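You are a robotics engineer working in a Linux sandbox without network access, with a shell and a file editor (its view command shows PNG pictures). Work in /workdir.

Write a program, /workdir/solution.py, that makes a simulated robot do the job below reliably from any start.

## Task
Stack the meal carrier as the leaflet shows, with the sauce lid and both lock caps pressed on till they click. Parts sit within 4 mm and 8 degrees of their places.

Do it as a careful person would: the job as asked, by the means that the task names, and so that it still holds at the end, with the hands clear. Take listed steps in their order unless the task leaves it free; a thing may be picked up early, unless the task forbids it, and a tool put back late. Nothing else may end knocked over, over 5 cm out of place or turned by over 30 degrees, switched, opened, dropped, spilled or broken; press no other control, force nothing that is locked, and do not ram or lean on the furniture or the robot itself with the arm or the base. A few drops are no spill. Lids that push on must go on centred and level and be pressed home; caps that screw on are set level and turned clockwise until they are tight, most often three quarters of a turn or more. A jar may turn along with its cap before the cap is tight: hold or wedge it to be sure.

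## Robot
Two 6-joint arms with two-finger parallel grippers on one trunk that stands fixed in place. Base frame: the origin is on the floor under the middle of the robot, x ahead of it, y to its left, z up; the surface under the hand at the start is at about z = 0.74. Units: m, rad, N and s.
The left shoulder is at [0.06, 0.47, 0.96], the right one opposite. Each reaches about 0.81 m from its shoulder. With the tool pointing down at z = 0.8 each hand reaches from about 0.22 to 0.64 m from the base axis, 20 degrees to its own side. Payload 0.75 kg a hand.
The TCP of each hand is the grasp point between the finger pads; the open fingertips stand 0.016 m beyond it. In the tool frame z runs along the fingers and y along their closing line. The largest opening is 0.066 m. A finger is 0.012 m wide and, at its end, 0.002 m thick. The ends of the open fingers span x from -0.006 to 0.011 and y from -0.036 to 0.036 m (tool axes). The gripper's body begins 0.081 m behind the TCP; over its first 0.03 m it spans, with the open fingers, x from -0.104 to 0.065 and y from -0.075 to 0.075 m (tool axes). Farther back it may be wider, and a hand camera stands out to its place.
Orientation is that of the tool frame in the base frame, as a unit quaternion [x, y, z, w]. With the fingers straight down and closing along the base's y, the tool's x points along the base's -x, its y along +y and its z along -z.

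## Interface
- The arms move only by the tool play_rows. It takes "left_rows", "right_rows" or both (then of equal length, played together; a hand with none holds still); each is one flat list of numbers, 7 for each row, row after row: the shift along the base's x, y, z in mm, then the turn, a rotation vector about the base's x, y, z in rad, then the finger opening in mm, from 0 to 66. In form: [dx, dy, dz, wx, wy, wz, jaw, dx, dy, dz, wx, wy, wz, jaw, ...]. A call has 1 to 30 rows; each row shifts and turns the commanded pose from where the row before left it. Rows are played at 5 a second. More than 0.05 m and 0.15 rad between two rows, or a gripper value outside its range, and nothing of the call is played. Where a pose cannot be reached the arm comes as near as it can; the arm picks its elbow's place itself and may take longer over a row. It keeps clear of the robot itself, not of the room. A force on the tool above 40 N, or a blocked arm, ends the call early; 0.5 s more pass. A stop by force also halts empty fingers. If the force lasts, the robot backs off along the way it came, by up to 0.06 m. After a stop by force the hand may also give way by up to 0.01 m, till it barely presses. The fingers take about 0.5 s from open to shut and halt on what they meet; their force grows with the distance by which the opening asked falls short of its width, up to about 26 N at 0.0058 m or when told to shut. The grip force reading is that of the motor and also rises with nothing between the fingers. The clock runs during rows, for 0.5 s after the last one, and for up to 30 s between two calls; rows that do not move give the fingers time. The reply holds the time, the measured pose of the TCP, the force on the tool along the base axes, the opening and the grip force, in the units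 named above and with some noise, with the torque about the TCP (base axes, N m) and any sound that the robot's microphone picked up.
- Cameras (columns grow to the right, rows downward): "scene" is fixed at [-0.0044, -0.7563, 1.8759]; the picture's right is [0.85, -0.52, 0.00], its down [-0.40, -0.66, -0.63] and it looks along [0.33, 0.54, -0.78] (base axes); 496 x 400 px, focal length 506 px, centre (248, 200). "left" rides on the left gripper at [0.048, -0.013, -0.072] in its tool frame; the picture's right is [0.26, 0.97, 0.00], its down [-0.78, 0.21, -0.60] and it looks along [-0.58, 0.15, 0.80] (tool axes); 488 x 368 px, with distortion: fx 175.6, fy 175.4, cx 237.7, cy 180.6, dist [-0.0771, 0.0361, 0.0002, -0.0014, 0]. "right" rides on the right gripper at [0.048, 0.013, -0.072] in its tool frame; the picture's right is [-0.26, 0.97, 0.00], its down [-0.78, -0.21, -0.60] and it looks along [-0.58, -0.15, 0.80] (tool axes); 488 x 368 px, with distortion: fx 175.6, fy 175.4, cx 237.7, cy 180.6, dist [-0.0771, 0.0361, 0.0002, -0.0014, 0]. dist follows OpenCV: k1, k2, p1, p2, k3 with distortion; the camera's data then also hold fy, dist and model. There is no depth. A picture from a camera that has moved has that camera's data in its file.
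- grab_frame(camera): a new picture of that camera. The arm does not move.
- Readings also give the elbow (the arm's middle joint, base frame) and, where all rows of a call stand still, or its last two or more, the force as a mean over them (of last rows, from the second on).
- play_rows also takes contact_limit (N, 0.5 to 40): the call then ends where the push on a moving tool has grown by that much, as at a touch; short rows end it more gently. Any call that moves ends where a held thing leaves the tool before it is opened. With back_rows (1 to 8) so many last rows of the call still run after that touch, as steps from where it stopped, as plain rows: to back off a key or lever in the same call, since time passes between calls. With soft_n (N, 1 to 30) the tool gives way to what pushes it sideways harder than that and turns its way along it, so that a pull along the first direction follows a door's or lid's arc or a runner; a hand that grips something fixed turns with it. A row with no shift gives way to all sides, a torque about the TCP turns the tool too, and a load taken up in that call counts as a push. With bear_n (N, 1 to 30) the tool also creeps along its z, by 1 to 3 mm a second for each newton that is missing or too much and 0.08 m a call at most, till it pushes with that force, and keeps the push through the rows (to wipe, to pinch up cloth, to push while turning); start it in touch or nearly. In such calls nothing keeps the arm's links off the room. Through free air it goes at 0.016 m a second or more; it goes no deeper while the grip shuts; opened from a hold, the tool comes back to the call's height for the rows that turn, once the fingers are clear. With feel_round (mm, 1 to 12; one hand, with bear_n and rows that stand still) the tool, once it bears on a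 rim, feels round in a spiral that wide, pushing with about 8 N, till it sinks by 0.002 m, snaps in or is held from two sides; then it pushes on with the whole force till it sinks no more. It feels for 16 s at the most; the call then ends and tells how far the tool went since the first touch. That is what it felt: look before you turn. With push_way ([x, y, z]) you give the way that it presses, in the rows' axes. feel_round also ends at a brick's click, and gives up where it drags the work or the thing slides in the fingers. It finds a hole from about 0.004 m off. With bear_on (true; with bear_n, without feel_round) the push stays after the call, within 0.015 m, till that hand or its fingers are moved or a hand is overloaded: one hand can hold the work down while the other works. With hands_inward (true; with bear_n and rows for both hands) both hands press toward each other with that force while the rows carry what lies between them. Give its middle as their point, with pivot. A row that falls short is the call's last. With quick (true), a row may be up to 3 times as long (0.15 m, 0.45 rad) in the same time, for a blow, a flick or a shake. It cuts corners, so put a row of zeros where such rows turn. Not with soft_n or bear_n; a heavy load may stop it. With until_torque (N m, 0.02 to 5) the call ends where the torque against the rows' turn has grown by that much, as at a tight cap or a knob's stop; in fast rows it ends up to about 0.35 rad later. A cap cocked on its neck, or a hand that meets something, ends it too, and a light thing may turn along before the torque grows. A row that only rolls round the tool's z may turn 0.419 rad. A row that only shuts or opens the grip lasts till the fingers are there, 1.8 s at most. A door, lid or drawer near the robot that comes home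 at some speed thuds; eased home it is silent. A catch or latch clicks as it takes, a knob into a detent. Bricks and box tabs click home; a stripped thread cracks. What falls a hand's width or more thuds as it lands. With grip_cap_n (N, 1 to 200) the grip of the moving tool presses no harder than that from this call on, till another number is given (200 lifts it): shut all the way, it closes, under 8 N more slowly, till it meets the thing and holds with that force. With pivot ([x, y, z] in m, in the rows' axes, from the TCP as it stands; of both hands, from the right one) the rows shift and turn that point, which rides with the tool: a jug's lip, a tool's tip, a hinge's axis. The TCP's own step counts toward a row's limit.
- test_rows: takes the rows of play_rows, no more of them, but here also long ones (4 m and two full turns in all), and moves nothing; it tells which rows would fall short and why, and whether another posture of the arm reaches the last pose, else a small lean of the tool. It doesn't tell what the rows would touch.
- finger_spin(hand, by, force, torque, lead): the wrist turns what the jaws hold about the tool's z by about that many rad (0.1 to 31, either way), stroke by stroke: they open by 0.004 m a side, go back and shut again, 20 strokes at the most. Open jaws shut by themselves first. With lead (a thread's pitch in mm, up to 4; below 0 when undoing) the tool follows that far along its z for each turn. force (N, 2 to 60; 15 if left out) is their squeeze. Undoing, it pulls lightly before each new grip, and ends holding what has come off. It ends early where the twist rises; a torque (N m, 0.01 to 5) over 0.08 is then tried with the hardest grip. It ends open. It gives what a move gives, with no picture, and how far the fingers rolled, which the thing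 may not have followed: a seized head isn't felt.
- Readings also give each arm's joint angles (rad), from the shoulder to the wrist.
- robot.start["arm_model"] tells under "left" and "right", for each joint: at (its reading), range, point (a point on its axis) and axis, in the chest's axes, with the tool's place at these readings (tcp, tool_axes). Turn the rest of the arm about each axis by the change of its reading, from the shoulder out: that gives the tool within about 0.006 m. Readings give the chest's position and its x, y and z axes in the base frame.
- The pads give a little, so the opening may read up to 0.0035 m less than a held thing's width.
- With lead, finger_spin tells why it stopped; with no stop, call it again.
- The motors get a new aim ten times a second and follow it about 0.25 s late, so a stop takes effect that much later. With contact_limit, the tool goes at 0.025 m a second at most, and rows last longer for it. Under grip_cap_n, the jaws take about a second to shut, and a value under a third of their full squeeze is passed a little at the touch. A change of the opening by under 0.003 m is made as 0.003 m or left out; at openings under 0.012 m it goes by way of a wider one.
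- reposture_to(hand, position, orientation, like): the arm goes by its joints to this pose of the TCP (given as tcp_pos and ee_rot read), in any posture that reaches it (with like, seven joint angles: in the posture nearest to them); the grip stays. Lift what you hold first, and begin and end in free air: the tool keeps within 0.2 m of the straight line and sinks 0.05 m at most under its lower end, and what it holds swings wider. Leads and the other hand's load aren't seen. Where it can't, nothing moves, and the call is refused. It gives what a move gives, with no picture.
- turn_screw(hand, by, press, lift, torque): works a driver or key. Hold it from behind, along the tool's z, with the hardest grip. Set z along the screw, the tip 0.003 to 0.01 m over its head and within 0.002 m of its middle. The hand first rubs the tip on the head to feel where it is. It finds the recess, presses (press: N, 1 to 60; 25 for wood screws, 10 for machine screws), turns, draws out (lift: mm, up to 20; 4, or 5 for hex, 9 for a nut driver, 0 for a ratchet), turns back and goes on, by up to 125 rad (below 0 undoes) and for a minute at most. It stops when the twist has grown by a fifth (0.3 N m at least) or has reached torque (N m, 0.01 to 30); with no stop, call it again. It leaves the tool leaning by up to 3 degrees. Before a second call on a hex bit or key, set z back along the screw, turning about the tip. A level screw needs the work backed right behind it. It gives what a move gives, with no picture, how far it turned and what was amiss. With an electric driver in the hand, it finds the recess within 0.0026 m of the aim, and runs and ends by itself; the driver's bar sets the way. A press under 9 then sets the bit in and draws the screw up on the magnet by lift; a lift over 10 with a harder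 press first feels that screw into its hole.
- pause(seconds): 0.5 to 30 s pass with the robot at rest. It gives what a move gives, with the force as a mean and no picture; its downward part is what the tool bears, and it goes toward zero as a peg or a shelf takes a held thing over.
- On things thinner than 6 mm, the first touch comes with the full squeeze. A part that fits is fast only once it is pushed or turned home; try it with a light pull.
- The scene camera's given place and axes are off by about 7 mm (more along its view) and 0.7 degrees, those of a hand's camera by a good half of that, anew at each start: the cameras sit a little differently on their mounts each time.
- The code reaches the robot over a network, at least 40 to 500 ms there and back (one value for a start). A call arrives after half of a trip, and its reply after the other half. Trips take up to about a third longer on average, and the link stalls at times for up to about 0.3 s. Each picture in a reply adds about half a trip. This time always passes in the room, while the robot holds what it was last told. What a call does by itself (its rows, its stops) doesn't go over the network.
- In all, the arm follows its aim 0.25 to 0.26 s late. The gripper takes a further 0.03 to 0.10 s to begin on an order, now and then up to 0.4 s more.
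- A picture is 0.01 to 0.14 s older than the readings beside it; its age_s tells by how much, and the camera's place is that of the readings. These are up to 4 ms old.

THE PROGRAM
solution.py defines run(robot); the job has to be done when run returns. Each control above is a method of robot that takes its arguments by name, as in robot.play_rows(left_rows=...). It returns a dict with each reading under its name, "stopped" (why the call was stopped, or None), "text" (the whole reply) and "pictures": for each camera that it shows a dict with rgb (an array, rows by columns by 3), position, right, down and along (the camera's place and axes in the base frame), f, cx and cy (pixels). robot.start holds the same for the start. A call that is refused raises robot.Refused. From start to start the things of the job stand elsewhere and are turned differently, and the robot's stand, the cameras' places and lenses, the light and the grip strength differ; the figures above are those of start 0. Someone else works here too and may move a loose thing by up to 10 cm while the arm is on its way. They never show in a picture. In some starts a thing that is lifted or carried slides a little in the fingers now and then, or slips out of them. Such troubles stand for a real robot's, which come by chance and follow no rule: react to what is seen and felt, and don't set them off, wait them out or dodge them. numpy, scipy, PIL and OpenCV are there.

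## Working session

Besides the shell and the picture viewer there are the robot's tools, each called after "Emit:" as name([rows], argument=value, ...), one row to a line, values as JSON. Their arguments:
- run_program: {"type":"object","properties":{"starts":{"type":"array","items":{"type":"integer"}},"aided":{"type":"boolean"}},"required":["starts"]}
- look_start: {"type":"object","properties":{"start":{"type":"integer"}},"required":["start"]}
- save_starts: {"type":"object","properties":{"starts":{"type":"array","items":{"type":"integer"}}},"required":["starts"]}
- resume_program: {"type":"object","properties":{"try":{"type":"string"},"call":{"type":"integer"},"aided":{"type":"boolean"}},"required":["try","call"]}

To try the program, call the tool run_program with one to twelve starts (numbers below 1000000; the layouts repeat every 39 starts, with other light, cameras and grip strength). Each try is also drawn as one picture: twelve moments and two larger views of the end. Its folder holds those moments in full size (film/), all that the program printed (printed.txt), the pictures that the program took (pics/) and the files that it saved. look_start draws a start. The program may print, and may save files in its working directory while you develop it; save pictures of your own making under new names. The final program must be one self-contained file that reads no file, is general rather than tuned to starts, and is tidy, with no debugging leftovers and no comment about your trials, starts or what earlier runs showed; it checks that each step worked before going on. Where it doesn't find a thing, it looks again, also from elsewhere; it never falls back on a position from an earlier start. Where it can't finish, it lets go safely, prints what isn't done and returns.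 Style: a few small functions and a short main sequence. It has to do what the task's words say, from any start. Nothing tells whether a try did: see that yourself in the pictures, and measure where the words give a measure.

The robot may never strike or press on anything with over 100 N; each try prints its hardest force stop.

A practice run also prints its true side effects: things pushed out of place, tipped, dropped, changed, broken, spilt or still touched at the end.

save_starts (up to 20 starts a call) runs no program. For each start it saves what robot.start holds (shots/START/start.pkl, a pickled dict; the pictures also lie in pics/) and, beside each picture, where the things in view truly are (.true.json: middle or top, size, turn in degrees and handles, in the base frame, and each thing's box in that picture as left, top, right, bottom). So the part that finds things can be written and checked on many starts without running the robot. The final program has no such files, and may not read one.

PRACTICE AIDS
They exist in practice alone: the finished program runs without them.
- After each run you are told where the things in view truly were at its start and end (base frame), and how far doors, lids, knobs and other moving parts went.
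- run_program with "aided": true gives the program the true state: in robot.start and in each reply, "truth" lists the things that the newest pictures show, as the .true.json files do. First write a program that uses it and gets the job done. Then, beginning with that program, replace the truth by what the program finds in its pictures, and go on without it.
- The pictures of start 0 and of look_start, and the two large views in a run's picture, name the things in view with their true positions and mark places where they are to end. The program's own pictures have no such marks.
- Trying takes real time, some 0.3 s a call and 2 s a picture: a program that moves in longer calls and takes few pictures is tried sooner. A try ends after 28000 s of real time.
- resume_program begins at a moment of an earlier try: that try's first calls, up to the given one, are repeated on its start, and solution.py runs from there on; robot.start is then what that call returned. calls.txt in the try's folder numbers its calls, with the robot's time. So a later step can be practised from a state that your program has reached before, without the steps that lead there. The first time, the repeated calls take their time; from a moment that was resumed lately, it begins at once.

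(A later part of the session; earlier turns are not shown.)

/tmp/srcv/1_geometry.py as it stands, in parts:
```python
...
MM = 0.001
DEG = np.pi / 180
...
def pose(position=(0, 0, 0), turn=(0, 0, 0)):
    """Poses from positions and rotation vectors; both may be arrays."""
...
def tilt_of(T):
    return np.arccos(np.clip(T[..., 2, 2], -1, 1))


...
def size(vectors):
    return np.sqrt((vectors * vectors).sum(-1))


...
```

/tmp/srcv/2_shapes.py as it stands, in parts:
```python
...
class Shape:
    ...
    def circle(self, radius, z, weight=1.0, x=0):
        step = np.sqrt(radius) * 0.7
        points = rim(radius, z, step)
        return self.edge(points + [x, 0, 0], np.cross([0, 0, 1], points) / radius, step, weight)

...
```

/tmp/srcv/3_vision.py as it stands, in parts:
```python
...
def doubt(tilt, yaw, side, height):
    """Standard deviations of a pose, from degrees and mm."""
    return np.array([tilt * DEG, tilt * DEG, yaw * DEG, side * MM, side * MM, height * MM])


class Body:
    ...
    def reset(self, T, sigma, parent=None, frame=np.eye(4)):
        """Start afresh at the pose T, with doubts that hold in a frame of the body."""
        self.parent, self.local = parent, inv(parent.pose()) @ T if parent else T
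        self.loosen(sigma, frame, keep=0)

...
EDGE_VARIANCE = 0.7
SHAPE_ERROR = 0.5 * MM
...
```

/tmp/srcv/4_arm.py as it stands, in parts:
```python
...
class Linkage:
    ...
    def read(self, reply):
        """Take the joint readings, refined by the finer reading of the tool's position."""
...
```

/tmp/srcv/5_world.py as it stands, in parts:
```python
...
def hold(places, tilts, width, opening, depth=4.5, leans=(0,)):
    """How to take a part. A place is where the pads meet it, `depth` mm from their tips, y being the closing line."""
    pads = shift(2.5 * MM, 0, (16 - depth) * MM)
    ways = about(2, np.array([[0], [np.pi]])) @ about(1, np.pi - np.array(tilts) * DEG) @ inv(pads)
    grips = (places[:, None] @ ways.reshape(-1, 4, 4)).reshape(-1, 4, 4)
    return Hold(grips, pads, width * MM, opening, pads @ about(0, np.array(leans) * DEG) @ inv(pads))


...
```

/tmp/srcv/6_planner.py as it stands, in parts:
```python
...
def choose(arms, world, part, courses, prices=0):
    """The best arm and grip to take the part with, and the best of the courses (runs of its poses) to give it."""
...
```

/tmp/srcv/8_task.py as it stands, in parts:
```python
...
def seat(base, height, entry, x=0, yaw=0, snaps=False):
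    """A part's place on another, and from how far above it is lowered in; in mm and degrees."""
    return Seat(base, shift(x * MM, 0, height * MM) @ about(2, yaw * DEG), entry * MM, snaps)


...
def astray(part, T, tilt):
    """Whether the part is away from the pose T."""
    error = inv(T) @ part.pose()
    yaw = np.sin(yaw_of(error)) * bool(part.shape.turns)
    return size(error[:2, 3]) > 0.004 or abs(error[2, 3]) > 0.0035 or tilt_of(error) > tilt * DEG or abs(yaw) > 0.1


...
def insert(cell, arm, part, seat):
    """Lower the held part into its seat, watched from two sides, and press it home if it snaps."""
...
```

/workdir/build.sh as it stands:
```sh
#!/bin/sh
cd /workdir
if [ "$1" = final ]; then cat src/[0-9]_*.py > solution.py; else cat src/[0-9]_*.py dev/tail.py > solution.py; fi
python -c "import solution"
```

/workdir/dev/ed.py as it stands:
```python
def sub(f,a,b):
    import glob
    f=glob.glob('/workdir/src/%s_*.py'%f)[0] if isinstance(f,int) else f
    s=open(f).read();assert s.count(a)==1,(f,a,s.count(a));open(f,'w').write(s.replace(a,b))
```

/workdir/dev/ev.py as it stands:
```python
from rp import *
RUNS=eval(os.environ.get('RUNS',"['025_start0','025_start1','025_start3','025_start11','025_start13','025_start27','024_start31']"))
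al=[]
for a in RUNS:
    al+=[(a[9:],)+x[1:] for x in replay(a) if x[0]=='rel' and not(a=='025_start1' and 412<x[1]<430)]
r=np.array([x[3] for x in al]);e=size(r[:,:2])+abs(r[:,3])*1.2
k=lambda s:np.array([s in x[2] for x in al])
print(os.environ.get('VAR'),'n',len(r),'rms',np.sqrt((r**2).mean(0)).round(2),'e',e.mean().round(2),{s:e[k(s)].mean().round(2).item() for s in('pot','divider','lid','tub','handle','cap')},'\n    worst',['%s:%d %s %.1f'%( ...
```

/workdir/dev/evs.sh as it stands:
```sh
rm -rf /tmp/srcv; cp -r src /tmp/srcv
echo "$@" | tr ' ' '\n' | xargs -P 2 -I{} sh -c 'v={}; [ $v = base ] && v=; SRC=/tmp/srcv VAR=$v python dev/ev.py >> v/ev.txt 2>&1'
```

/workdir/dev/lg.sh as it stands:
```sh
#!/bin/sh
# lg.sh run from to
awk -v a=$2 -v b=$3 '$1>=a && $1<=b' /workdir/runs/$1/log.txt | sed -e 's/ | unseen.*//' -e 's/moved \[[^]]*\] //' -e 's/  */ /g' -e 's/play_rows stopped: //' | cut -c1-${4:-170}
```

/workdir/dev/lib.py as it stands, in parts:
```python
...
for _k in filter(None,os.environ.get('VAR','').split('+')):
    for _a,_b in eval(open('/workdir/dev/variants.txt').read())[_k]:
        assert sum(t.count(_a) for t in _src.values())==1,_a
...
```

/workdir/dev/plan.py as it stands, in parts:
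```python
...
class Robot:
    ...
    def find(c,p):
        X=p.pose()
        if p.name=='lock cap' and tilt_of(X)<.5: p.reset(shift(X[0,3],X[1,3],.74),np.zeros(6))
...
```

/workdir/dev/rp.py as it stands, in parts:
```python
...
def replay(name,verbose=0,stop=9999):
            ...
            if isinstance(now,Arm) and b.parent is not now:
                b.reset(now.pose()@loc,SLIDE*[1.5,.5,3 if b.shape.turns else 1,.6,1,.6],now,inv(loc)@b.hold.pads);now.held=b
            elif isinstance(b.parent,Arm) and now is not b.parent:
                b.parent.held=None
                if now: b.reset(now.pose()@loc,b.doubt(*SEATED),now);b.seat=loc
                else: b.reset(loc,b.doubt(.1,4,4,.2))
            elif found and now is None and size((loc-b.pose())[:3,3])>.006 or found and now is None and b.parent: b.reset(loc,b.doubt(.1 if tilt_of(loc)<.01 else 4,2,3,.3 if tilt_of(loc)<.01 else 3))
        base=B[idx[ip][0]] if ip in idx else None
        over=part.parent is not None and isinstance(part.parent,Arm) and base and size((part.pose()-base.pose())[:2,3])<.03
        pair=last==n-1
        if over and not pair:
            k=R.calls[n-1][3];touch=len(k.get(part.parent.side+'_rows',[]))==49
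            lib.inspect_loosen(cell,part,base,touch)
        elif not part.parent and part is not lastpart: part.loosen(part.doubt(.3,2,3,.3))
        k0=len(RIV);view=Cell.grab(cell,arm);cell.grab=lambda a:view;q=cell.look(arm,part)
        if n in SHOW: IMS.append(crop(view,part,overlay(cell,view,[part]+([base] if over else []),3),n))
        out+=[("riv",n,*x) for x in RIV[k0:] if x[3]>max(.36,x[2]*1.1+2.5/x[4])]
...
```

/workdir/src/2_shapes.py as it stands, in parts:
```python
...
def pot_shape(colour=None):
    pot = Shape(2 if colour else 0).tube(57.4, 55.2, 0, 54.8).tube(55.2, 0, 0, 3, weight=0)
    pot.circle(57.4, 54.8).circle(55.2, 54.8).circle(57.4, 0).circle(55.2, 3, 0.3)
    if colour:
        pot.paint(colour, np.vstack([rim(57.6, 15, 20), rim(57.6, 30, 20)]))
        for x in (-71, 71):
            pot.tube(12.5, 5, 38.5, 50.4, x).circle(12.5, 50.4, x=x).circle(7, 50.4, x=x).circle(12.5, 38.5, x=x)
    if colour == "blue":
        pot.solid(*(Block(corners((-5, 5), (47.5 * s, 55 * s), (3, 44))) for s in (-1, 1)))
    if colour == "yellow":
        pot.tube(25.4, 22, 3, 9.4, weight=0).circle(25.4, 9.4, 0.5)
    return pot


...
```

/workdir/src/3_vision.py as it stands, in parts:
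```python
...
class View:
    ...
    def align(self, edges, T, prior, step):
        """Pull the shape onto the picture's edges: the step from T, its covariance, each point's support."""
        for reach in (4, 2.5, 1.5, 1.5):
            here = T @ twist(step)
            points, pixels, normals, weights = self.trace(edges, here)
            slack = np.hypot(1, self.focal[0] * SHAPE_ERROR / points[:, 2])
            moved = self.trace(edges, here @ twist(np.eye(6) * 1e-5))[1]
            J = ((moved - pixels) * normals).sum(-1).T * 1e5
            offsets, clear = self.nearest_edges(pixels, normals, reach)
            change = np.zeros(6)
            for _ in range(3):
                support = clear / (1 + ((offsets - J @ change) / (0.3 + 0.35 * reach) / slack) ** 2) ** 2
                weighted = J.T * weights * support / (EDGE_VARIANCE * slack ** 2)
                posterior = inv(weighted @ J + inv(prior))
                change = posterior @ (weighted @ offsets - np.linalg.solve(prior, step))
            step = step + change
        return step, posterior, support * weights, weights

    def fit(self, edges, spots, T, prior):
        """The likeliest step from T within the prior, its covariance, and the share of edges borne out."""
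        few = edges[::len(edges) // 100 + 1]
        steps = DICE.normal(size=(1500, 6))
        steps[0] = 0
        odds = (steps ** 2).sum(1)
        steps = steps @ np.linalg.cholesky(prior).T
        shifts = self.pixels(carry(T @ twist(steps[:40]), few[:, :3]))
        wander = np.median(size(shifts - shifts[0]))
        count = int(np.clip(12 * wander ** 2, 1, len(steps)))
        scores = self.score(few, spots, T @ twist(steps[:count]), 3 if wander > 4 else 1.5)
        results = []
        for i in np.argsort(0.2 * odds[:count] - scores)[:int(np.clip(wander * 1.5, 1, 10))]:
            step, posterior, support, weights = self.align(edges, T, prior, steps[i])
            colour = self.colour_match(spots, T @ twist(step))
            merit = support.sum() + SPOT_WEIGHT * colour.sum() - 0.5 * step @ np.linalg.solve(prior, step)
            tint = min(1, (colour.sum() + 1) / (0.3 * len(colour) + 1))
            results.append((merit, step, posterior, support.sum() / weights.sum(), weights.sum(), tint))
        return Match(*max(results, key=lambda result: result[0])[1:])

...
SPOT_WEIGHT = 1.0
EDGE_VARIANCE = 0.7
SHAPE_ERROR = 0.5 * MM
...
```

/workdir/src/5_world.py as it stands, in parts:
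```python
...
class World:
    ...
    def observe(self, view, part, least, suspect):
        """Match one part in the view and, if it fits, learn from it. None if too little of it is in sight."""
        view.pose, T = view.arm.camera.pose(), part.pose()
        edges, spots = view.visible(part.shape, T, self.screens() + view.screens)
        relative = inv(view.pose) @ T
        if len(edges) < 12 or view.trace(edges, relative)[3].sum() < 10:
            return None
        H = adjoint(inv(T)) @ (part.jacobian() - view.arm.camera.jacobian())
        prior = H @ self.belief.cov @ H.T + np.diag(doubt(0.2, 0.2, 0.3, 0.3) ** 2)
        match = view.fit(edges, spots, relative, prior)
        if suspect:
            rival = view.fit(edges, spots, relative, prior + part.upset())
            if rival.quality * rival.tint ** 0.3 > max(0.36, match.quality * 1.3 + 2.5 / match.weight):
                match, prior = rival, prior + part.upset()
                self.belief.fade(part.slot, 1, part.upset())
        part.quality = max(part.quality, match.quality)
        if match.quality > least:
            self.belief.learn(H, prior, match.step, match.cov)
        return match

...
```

```bash
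cd /workdir; cat v/ev.txt
```

```text
/workdir/dev/ev.py:8: RuntimeWarning: Mean of empty slice.
  print(os.environ.get('VAR'),'n',len(r),'rms',np.sqrt((r**2).mean(0)).round(2),'e',e.mean().round(2),{s:e[k(s)].mean().round(2).item() for s in('pot','divider','lid','tub','handle','cap')},'\n    worst',['%s:%d %s %.1f'%(*al[i][:3],e[i]) for i in np.argsort(-e)[:8]],flush=True)
numpy/_core/_methods.py:144: RuntimeWarning: invalid value encountered in scalar divide
  ret = ret.dtype.type(ret / rcount)
old n 159 rms [0.66 0.78 1.08 0.49 0.66] e 1.2 {'pot': 1.8, 'divider': 1.12, 'lid': 0.71, 'tub': 0.63, 'handle': 1.57, 'cap': nan} 
    worst ['3:268 yellow pot 3.8', '3:174 divider 3.5', '3:253 yellow pot 3.3', '27:291 sauce lid 3.3', '3:265 yellow pot 3.1', '11:120 blue pot 3.1', '3:131 blue pot 2.9', '11:214 yellow pot 2.9']
/workdir/dev/ev.py:8: RuntimeWarning: Mean of empty slice.
  print(os.environ.get('VAR'),'n',len(r),'rms',np.sqrt((r**2).mean(0)).round(2),'e',e.mean().round(2),{s:e[k(s)].mean().round(2).item() for s in('pot','divider','lid','tub','handle','cap')},'\n    worst',['%s:%d %s %.1f'%(*al[i][:3],e[i]) for i in np.argsort(-e)[:8]],flush=True)
numpy/_core/_methods.py:144: RuntimeWarning: invalid value encountered in scalar divide
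  ret = ret.dtype.type(ret / rcount)
 n 159 rms [0.68 0.76 1.08 0.48 0.6 ] e 1.19 {'pot': 1.84, 'divider': 1.12, 'lid': 0.7, 'tub': 0.63, 'handle': 1.44, 'cap': nan} 
    worst ['11:214 yellow pot 4.2', '3:265 yellow pot 3.6', '11:385 red pot 3.6', '3:174 divider 3.5', '27:394 red pot 3.4', '3:268 yellow pot 3.2', '3:253 yellow pot 3.2', '31:404 red pot 3.1']
/workdir/dev/ev.py:8: RuntimeWarning: Mean of empty slice.
  print(os.environ.get('VAR'),'n',len(r),'rms',np.sqrt((r**2).mean(0)).round(2),'e',e.mean().round(2),{s:e[k(s)].mean().round(2).item() for s in('pot','divider','lid','tub','handle','cap')},'\n    worst',['%s:%d %s %.1f'%(*al[i][:3],e[i]) for i in np.argsort(-e)[:8]],flush=True)
numpy/_core/_methods.py:144: RuntimeWarning: invalid value encountered in scalar divide
  ret = ret.dtype.type(ret / rcount)
w40 n 159 rms [0.69 0.7  1.09 0.53 0.59] e 1.19 {'pot': 1.86, 'divider': 1.1, 'lid': 0.67, 'tub': 0.62, 'handle': 1.47, 'cap': nan} 
    worst ['11:214 yellow pot 4.6', '3:253 yellow pot 4.5', '3:268 yellow pot 3.9', '11:225 yellow pot 3.9', '3:256 yellow pot 3.9', '3:265 yellow pot 3.7', '11:120 blue pot 3.6', '3:174 divider 3.5']
/workdir/dev/ev.py:8: RuntimeWarning: Mean of empty slice.
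  print(os.environ.get('VAR'),'n',len(r),'rms',np.sqrt((r**2).mean(0)).round(2),'e',e.mean().round(2),{s:e[k(s)].mean().round(2).item() for s in('pot','divider','lid','tub','handle','cap')},'\n    worst',['%s:%d %s %.1f'%(*al[i][:3],e[i]) for i in np.argsort(-e)[:8]],flush=True)
numpy/_core/_methods.py:144: RuntimeWarning: invalid value encountered in scalar divide
  ret = ret.dtype.type(ret / rcount)
lw n 159 rms [0.65 0.66 1.11 0.47 0.62] e 1.13 {'pot': 1.62, 'divider': 1.21, 'lid': 0.71, 'tub': 0.67, 'handle': 1.43, 'cap': nan} 
    worst ['11:214 yellow pot 4.1', '3:174 divider 3.8', '3:268 yellow pot 3.1', '3:265 yellow pot 3.1', '3:131 blue pot 2.9', '3:253 yellow pot 2.8', '31:219 yellow pot 2.8', '3:256 yellow pot 2.6']
/workdir/dev/ev.py:8: RuntimeWarning: Mean of empty slice.
  print(os.environ.get('VAR'),'n',len(r),'rms',np.sqrt((r**2).mean(0)).round(2),'e',e.mean().round(2),{s:e[k(s)].mean().round(2).item() for s in('pot','divider','lid','tub','handle','cap')},'\n    worst',['%s:%d %s %.1f'%(*al[i][:3],e[i]) for i in np.argsort(-e)[:8]],flush=True)
numpy/_core/_methods.py:144: RuntimeWarning: invalid value encountered in scalar divide
  ret = ret.dtype.type(ret / rcount)
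w40+wob n 159 rms [0.64 0.72 1.06 0.51 0.6 ] e 1.16 {'pot': 1.78, 'divider': 1.13, 'lid': 0.67, 'tub': 0.62, 'handle': 1.42, 'cap': nan} 
    worst ['11:214 yellow pot 4.5', '11:120 blue pot 3.6', '3:174 divider 3.5', '11:225 yellow pot 3.5', '3:265 yellow pot 3.3', '3:253 yellow pot 3.3', '3:131 blue pot 3.1', '3:268 yellow pot 3.1']
/workdir/dev/ev.py:8: RuntimeWarning: Mean of empty slice.
  print(os.environ.get('VAR'),'n',len(r),'rms',np.sqrt((r**2).mean(0)).round(2),'e',e.mean().round(2),{s:e[k(s)].mean().round(2).item() for s in('pot','divider','lid','tub','handle','cap')},'\n    worst',['%s:%d %s %.1f'%(*al[i][:3],e[i]) for i in np.argsort(-e)[:8]],flush=True)
numpy/_core/_methods.py:144: RuntimeWarning: invalid value encountered in scalar divide
  ret = ret.dtype.type(ret / rcount)
w40+var n 159 rms [0.69 0.68 1.12 0.44 0.76] e 1.13 {'pot': 1.71, 'divider': 0.99, 'lid': 0.67, 'tub': 0.64, 'handle': 1.41, 'cap': nan} 
    worst ['11:214 yellow pot 4.5', '31:242 yellow pot 3.8', '31:245 yellow pot 3.6', '3:253 yellow pot 3.3', '11:120 blue pot 3.2', '3:268 yellow pot 2.9', '3:265 yellow pot 2.8', '3:256 yellow pot 2.8']
```

```bash
cd /workdir; sed -i 's/^al=\[\]/al=[];import warnings;warnings.simplefilter("ignore")/' dev/ev.py; (VAR=lw SHOW="[206,208,213,214]" python dev/rp.py 2 025_start11 > v/a.txt; cp v/dbg.png v/dbg_a.png ) ; grep -E 'yellow' v/a.txt | cut -c1-120
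```

```text
199 l yellow pot q0.61 [ 2.4 -2.2  0.1  0.   0.3]
201 l yellow pot q0.71 [ 2.3 -2.4  0.2  0.   0.3]
203 l yellow pot q0.79 [ 2.1 -2.5  0.3 -0.   0.3]
206 l yellow pot q0.80 [ 2.6 -3.2  1.8 -0.6 -0.5]
start11 208 l yellow pot q0.80 [-3.4 -0.9  2.  -0.7  0.3] !!!
start11 210 r yellow pot q0.54 [-1.8 -0.3  1.6 -0.7  0.8] !!!
start11 213 l yellow pot q0.79 [-3.7 -0.5  1.5 -1.6 -0.8] !!!
start11 214 r yellow pot q0.42 [-2.5 -0.2  1.2 -1.1 -0.6] !!!
025_start11 n 7 rms [1.12 0.43 1.81 0.86 0.52] bad [(120, 'blue pot', [-1.2, -0.4, 2.9, -1.4, -0.5]), (214, 'yellow pot'
```

View /workdir/v/dbg_a.png

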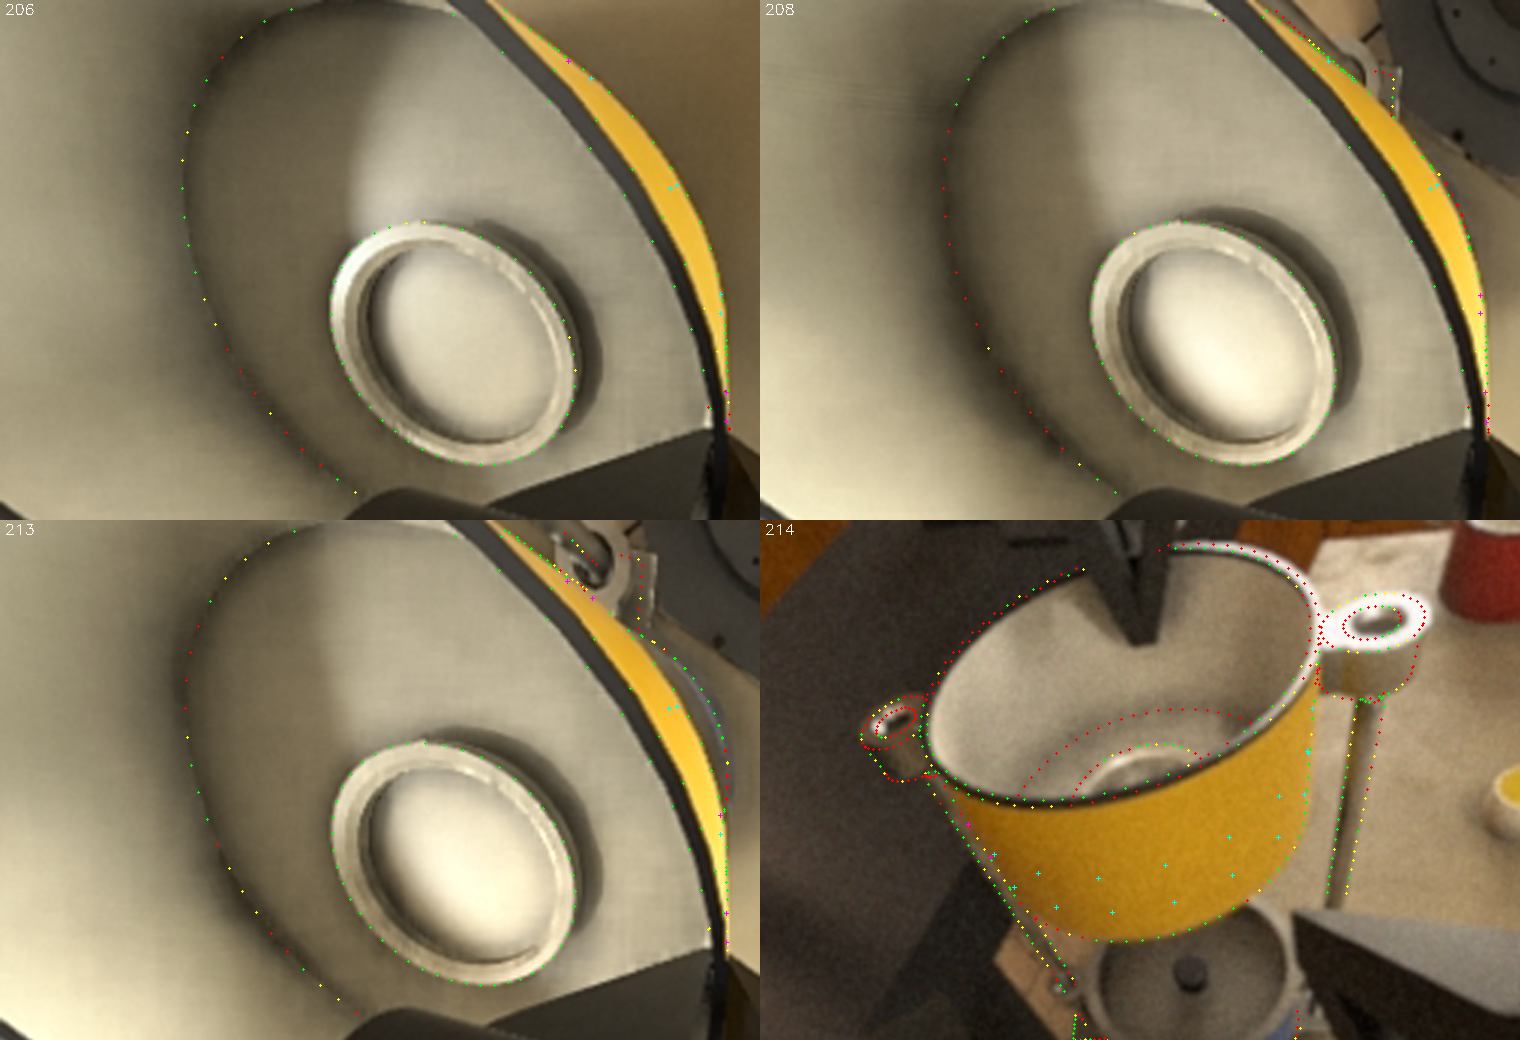

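```bash
cd /workdir; python - <<'E'
import sys; sys.path.insert(0,'/workdir/dev')
from ed import sub
sub('/workdir/dev/rp.py',"size((part.pose()-base.pose())[:2,3])<.03","abs(size((part.pose()-base.pose())[:2,3])-.071*('cap' in part.name))<.03")
V=eval(open('/workdir/dev/variants.txt').read())
V['nofloor']=[(".circle(55.2, 3, 0.3)","")]
V['v14']=[("EDGE_VARIANCE = 0.7","EDGE_VARIANCE = 1.4")]
V['lw80']=[("EDGE_VARIANCE * slack ** 2","EDGE_VARIANCE * slack ** 2 * (1 + (70 / weights.sum()) ** 2)")]
V['wide']=[("np.clip(12 * wander ** 2, 1, len(steps))","np.clip(12 * wander ** 2, 60, len(steps))"),("np.clip(wander * 1.5, 1, 10)","np.clip(wander * 1.5, 3, 10)"),("prior = H @ self.belief.cov @ H.T + np.diag(doubt(0.2, 0.2, 0.3, 0.3) ** 2)","prior = H @ self.belief.cov @ H.T + np.diag(doubt(0.3, 0.3, 0.6, 0.6) ** 2)")]
open('/workdir/dev/variants.txt','w').write(repr(V))
E
rm -f v/ev.txt; sh dev/evs.sh lw lw+nofloor lw+v14+wob lw+wide lw80+wob lw+wide+wob+nofloor; cat v/ev.txt
```

```text
Still running in the background as job /tmp/bash_jobs.1000/babb7d3d6c1b (pid 21370).
```

```bash
cd /workdir; cat v/ev.txt; dev/lg.sh 025_start27 350 380 150;  dev/lg.sh 025_start0 108 135 150
```

```text
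lw+nofloor n 187 rms [0.68 0.72 1.09 0.44 0.61] e 1.13 {'pot': 1.72, 'divider': 1.17, 'lid': 0.69, 'tub': 0.64, 'handle': 1.43, 'cap': 1.02} 
    worst ['11:214 yellow pot 4.0', '3:174 divider 3.8', '3:131 blue pot 3.2', '3:253 yellow pot 3.2', '3:268 yellow pot 2.9', '3:265 yellow pot 2.9', '31:219 yellow pot 2.8', '3:256 yellow pot 2.8']
lw n 187 rms [0.66 0.7  1.09 0.43 0.64] e 1.11 {'pot': 1.62, 'divider': 1.21, 'lid': 0.71, 'tub': 0.67, 'handle': 1.43, 'cap': 1.0} 
    worst ['11:214 yellow pot 4.1', '3:174 divider 3.8', '3:268 yellow pot 3.1', '3:265 yellow pot 3.1', '3:131 blue pot 2.9', '3:253 yellow pot 2.8', '31:219 yellow pot 2.8', '3:256 yellow pot 2.6']
lw+v14+wob n 187 rms [0.76 0.82 1.09 0.42 0.75] e 1.19 {'pot': 1.9, 'divider': 1.19, 'lid': 0.71, 'tub': 0.66, 'handle': 1.37, 'cap': 1.05} 
    worst ['11:225 yellow pot 4.7', '11:214 yellow pot 4.1', '31:242 yellow pot 3.8', '31:245 yellow pot 3.8', '3:174 divider 3.7', '11:385 red pot 3.4', '11:120 blue pot 3.2', '31:415 red pot 3.1']
lw+wide n 187 rms [0.64 0.72 1.05 0.45 0.59] e 1.12 {'pot': 1.67, 'divider': 1.23, 'lid': 0.67, 'tub': 0.61, 'handle': 1.43, 'cap': 1.03} 
    worst ['11:214 yellow pot 3.9', '3:174 divider 3.3', '3:253 yellow pot 3.2', '3:256 yellow pot 3.2', '3:268 yellow pot 3.0', '3:276 yellow pot 2.8', '3:265 yellow pot 2.8', '3:131 blue pot 2.7']
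lw80+wob n 187 rms [0.7  0.77 1.08 0.5  0.79] e 1.19 {'pot': 1.89, 'divider': 1.16, 'lid': 0.71, 'tub': 0.64, 'handle': 1.39, 'cap': 1.07} 
    worst ['11:214 yellow pot 4.3', '3:268 yellow pot 3.9', '31:242 yellow pot 3.9', '3:265 yellow pot 3.9', '3:253 yellow pot 3.8', '31:245 yellow pot 3.8', '3:174 divider 3.6', '11:385 red pot 3.4']
lw+wide+wob+nofloor n 187 rms [0.68 0.84 0.98 0.44 0.61] e 1.18 {'pot': 1.89, 'divider': 1.24, 'lid': 0.66, 'tub': 0.62, 'handle': 1.47, 'cap': 1.03} 
    worst ['11:214 yellow pot 3.9', '31:415 red pot 3.5', '11:385 red pot 3.4', '31:219 yellow pot 3.4', '3:174 divider 3.3', '3:131 blue pot 3.2', '3:253 yellow pot 3.2', '11:375 red pot 3.1']
 352 548.2 look l q0.49 w242 red pot err[2.2 3.6 0.5] y0.4 t0/0 true[396 372] foot740
 354 551.7 look l q0.49 w149 red pot err[2.1 3.7 0.7] y0.3 t0/0 true[396 372] foot740
 356 553.8 look l q0.47 w120 red pot err[2.2 3.6 0.8] y0.4 t0/0 true[396 372] foot740
 356 553.8 home [0.3 0.5 -1.7] [0.1 -0.3 -0.0]
 357 555.5 width 2.0
 358 557.0 * stopped in row 6 (left hand): the held thing left the tool; the commanded pose is now the measured one heard: None 
 358 557.0 !! red pot: it slipped out of the fingers
 360 559.7 find red pot
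 364 567.9 search red pot 0.52 [402 374 740]
 364 567.9 STACK red pot
 364 567.9 pick red pot left tilt 0
 366 573.5 look l q0.50 w227 red pot err[1.6 3.8 0.6] y0.3 t0/0 true[399 371] foot740
 368 576.2 look l q0.48 w162 red pot err[1.5 3.7 0.5] y0.2 t0/0 true[399 371] foot740
 370 578.4 look l q0.42 w122 red pot err[1.4 3.6 0.6] y0.1 t0/0 true[399 371] foot740
 372 580.7 home [0.0 0.2 1.8] [-0.0 0.0 0.0]
 373 582.1 width 2.3
 375 583.8 look l q0.50 w140 red pot err[1.2 3.8 1.7] y0.5 t0/0 true[399 372] foot780
 377 588.3 look l q0.53 w132 red pot err[-0.3 2.2 -1.2] y0.2 t1/1 true[305 4] foot940 | q0.42 frame err[0.8 -1.0 -0.4] y0.5 t0/0 true[311 5] foot740
 379 592.4 look r q0.65 w179 red pot err[-0.6 2.0 -0.9] y0.8 t1/1 true[306 4] foot941 | q0.49 frame err[0.8 -0.5 -0.5] y0.3 t0/0 true[311 5] foot740
 108 227.4 look l q0.57 w174 blue pot err[-4.7 -5.0 0.5] y0.1 t0/0 true[320 12] foot745 | q0.62 frame err[-5.4 -5.6 -0.3] y0.3 t0/0 true[320 13] foot7
 109 227.4 look r q0.46 w181 blue pot err[-4.5 -5.1 0.5] y0.0 t0/0 true[320 12] foot745 | q0.53 frame err[-5.2 -5.6 -0.3] y0.2 t0/0 true[320 13] foot7
 109 227.4 STACK divider
 109 227.4 pick divider right tilt 15
 112 235.9 look r q0.61 w60 divider err[-9.0 -11.4 -0.2] y-0.9 t7/0 true[604 -316] foot749
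 114 239.5 look r q0.19 w65 divider err[-9.0 -11.4 -0.1] y-0.9 t7/0 true[604 -316] foot749
 115 241.7 !! divider: it is not where it was
 115 241.7 find divider
 119 253.7 search board 0.49 [553 -351 740]
 119 253.7 STACK divider
 119 253.7 find divider
 123 269.8 search board 0.49 [553 -351 740]
 123 269.8 aside divider
 123 269.8 pick divider right tilt 16
 125 280.5 look r q0.59 w50 divider err[-10.5 -8.6 -0.3] y-0.8 t7/0 true[604 -316] foot749
 127 284.0 look r q0.80 w55 divider err[-9.3 -7.2 -0.5] y-0.9 t3/0 true[604 -316] foot749
 129 286.9 look r q0.76 w49 divider err[-7.7 -9.7 -0.7] y-1.0 t2/0 true[604 -316] foot749
 132 291.6 home [0.4 0.2 0.5] [0.4 -0.1 0.1]
 133 293.2 width 2.0
 135 295.4 look r q0.76 w33 divider err[-5.3 -7.8 0.1] y-1.3 t3/2 true[602 -318] foot789
```

```bash
cd /workdir; dev/lg.sh 025_start0 135 178 150; python dev/dbg.py 025_start0:112,114,125,139,141
```

```text
 135 295.4 look r q0.76 w33 divider err[-5.3 -7.8 0.1] y-1.3 t3/2 true[602 -318] foot789
 137 298.5 look r q0.86 w32 divider err[-7.4 -7.0 -0.2] y-0.9 t0/3 true[448 -210] foot779
 139 304.8 press 1 [-1.1 1.9 0.7] [0.0 0.3 0.1]
 139 304.8 release
 142 308.1 look r q0.47 w55 divider err[-11.1 -4.8 -0.0] y-0.7 t0/0 true[453 -213] foot740
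 142 308.1 pick divider right tilt 15
 144 315.1 look r q0.52 w63 divider err[-7.5 -6.8 0.0] y-0.9 t0/0 true[453 -213] foot740
 146 319.4 look r q0.59 w69 divider err[-7.1 -7.0 0.0] y-0.8 t0/0 true[453 -213] foot740
 148 322.5 look r q0.45 w69 divider err[-6.9 -7.2 0.0] y-0.8 t0/0 true[453 -213] foot740
 149 324.6 home [-0.6 0.0 0.1] [0.1 -0.5 0.0]
 150 326.3 width 2.0
 152 328.4 look r q0.77 w28 divider err[-6.1 -7.7 -0.3] y0.1 t0/0 true[454 -211] foot779
 154 334.4 look r q0.69 w28 divider err[-4.0 -5.0 0.8] y0.2 t0/1 true[318 10] foot944
 156 339.3 look l unseen divider err[-3.9 -5.1 1.7] y0.1 t0/1 true[318 10] foot942
 159 348.2 look r q0.63 w28 divider err[-4.8 -5.7 0.2] y-0.7 t1/1 true[324 15] foot803
 160 348.2 look l q0.70 w56 divider err[-5.4 -5.4 0.7] y-0.8 t1/1 true[324 15] foot803
 162 352.5 home [-0.1 -0.2 0.7] [-0.4 0.4 -0.2]
 164 357.5 press 2 [1.0 1.1 1.7] [0.2 -0.2 -0.1]
 165 357.5 look r q0.71 w16 divider err[-5.5 -5.1 0.2] y-0.2 t0/0 true[320 11] foot777
 166 357.5 look l q0.59 w42 divider err[-5.9 -4.9 0.5] y-0.3 t0/0 true[320 11] foot777
 168 363.7 press 2 [0.2 0.8 -1.0] [0.1 -0.2 0.0]
 169 366.1 press 0 [0.1 0.1 -1.0] [-0.0 0.0 0.3]
 169 366.1 release
 172 369.4 look r q0.82 w37 divider err[-5.2 -5.3 0.4] y-0.6 t0/0 true[320 12] foot748
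 173 369.4 look l q0.72 w35 divider err[-5.3 -5.3 0.4] y-0.6 t0/0 true[320 12] foot748
 173 369.4 STACK lid
 173 369.4 pick lid right tilt 25
 176 379.9 look r q0.59 w169 lid err[-7.5 -6.9 0.1] y0.0 t0/0 true[325 -267] foot740
 178 383.3 look r q0.57 w163 lid err[-7.6 -6.8 0.2] y0.0 t0/0 true[325 -267] foot740
025_start0 112 divider 0.47769267479886185 (array([ -6.5, -11.6,  -0.2]), 0, 0)
025_start0 114 divider 0.19899315020524275 (array([ -9. , -11.4,  -0.1]), 7, 0)
025_start0 125 divider 0.8171495334889675 (array([ -7.6, -11. ,   0.5]), 2, 0)Traceback (most recent call last):
  File "/workdir/dev/dbg.py", line 50, in <module>
    for n in ns.split(','): ims.append(redo(R,int(n))[1])
                                       ~~~~^^^^^^^^^^
  File "/workdir/dev/dbg.py", line 38, in redo
    cell,arm,part=run.restore(n);view=cell.grab(arm);cell.grab=lambda a:view;q=cell.look(arm,part)
                  ~~~~~~~~~~~^^^
  File "/workdir/dev/dbg.py", line 15, in restore
    s.n=n;_,_,side,ip,(cov,B)=s.snaps[n]
                              ~~~~~~~^^^
KeyError: 139
```

View /workdir/v/dbg.png

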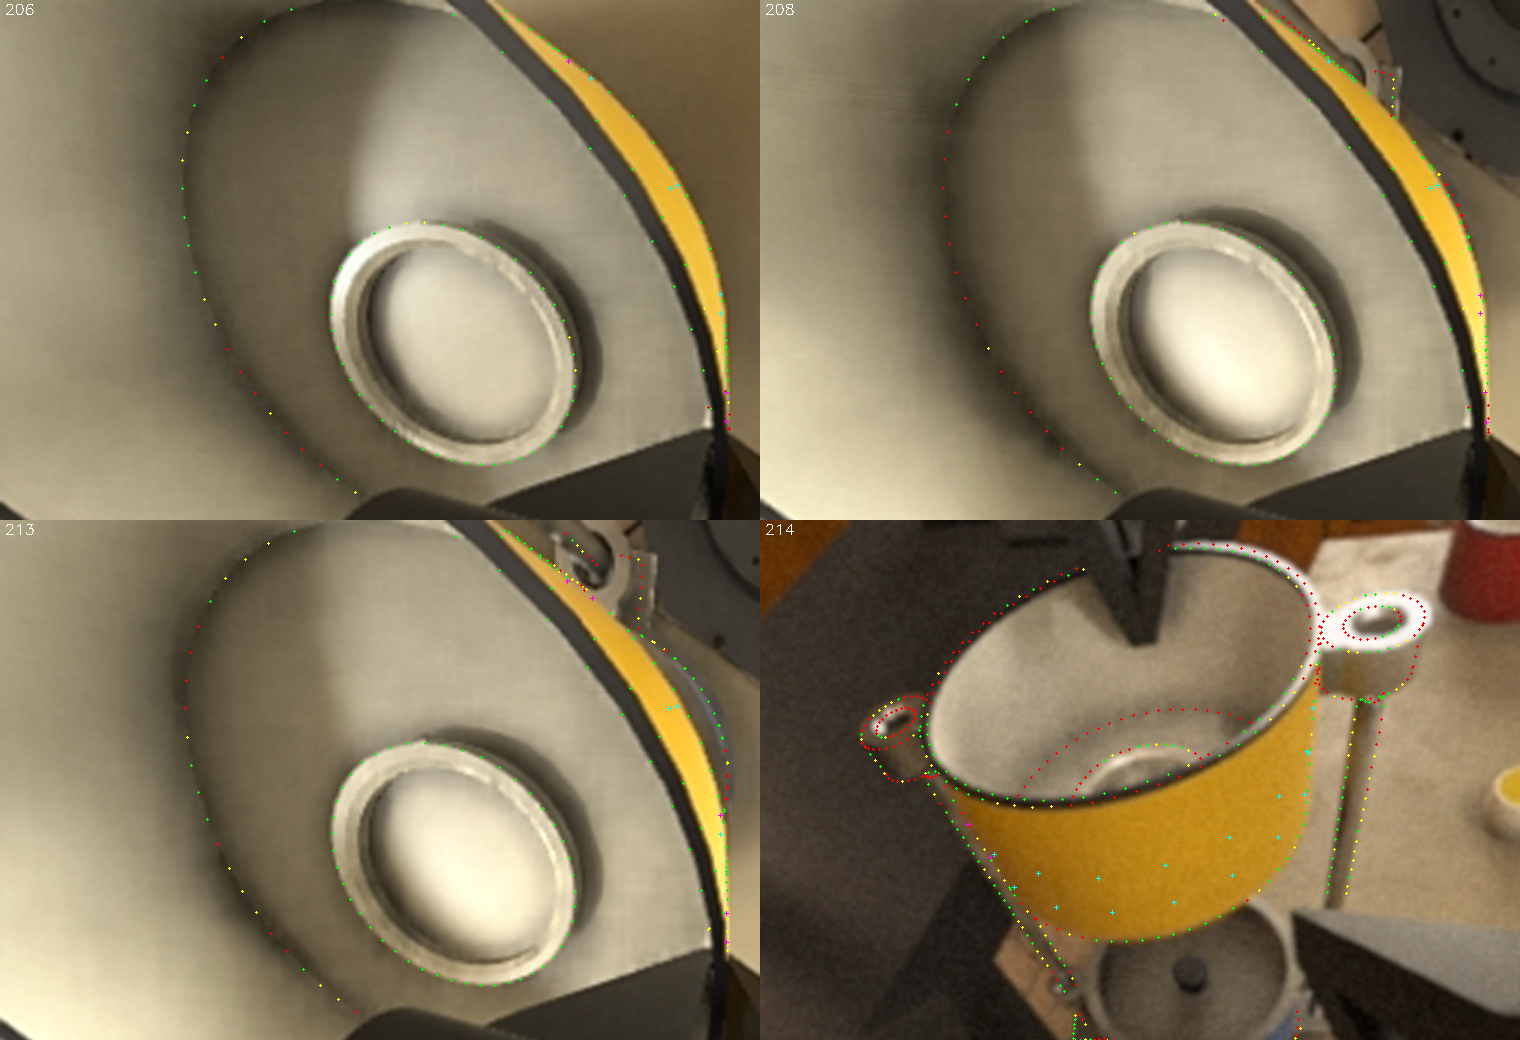

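```bash
cd /workdir; python - <<'E'
import sys; sys.path.insert(0,'/workdir/dev')
from ed import sub
sub(3,"""                weighted = J.T * weights * support / (EDGE_VARIANCE * slack ** 2)""","""                weighted = J.T * weights * support / variance""")
sub(3,"""            slack = np.hypot(1, self.focal[0] * SHAPE_ERROR / points[:, 2])
""","""            slack = np.hypot(1, self.focal[0] * SHAPE_ERROR / points[:, 2])
            variance = EDGE_VARIANCE * slack ** 2 * (1 + (SLIVER / weights.sum()) ** 2)
""")
sub(3,"SHAPE_ERROR = 0.5 * MM\n","SHAPE_ERROR = 0.5 * MM\nSLIVER = 40     # an outline with less weight in sight than this is trusted less\n")
sub(5,"""        return np.diag(self.doubt(*(5, 3, 2.5, 3) if self.parent else (0.2, 8, 12, 0.2)) ** 2)""",
"""        stacked = self.parent and self.parent.hold
        return np.diag(self.doubt(*(5, 3, 2.5, 3) if stacked else (0.2, 8, 12, 0.2)) ** 2)""")
sub(5,"self.known, self.quality = False, 0","self.known, self.snapped, self.quality = False, False, 0")
sub(8,"""        if not seat.snaps or "snap" in arm.heard:
""","""        part.snapped = "snap" in arm.heard
        if part.snapped or not seat.snaps:
""")
sub(8,"""def stack(cell, part, seat):
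    \"\"\"Take a part to its seat, by way of a handier place if need be, and check that it sits there.\"\"\"
""","""def sits(part, seat):
    return part.snapped if seat.snaps else not astray(part, seat.base.pose() @ seat.local, 4)


def level(part):
    \"\"\"Whether a part stands straight enough to go to its seat in one grip; a wall is straightened by the pads.\"\"\"
    return tilt_of(part.pose()) < (25 if part.hold.width < 0.005 else 5) * DEG


def stack(cell, part, seat):
    \"\"\"Take a part to its seat, by way of a handier place if need be, and check that it sits there.\"\"\"
    if sits(part, seat):
        return part.reset(seat.base.pose() @ seat.local, part.doubt(*SEATED), seat.base)
""")
sub(8,"""        if tilt_of(part.pose()) > 5 * DEG:
            cell.find(part)
        plan = tilt_of(part.pose()) < 5 * DEG and choose(""","""        if not level(part):
            cell.find(part)
        plan = level(part) and choose(""")
sub(8,"""    if not seat.snaps and (seen < 0.25 or astray(part, seat.base.pose() @ seat.local, 4)):""","""    if not sits(part, seat) or seen < 0.25 and not seat.snaps:""")
sub(8,"part.doubt(0.2, 0.6, 0.8, 0.3), seat.base)","part.doubt(*SEATED), seat.base)")
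sub(8,'''Seat = namedtuple("Seat", "base local entry snaps")
''','''Seat = namedtuple("Seat", "base local entry snaps")
SEATED = (0.2, 0.6, 0.8, 0.3)     # the play of a part in its seat: tilt, turn, sideways, height
''')
E
./build.sh; timeout 200 python dev/plan.py "[1]" 1
```

```text
1 ( han:l0 ) ( sl:r0 ) fra:l60 pot:l25 div:r15 lid:r25 pot:l0 st:r0 sl:r0 lid:r25 pot:l0 lid:r15 han:l15 ( cap:r20 ) ( cap:r35 ) cap:r15 cap:r15 sim 664 pics 171 cpu 35
```

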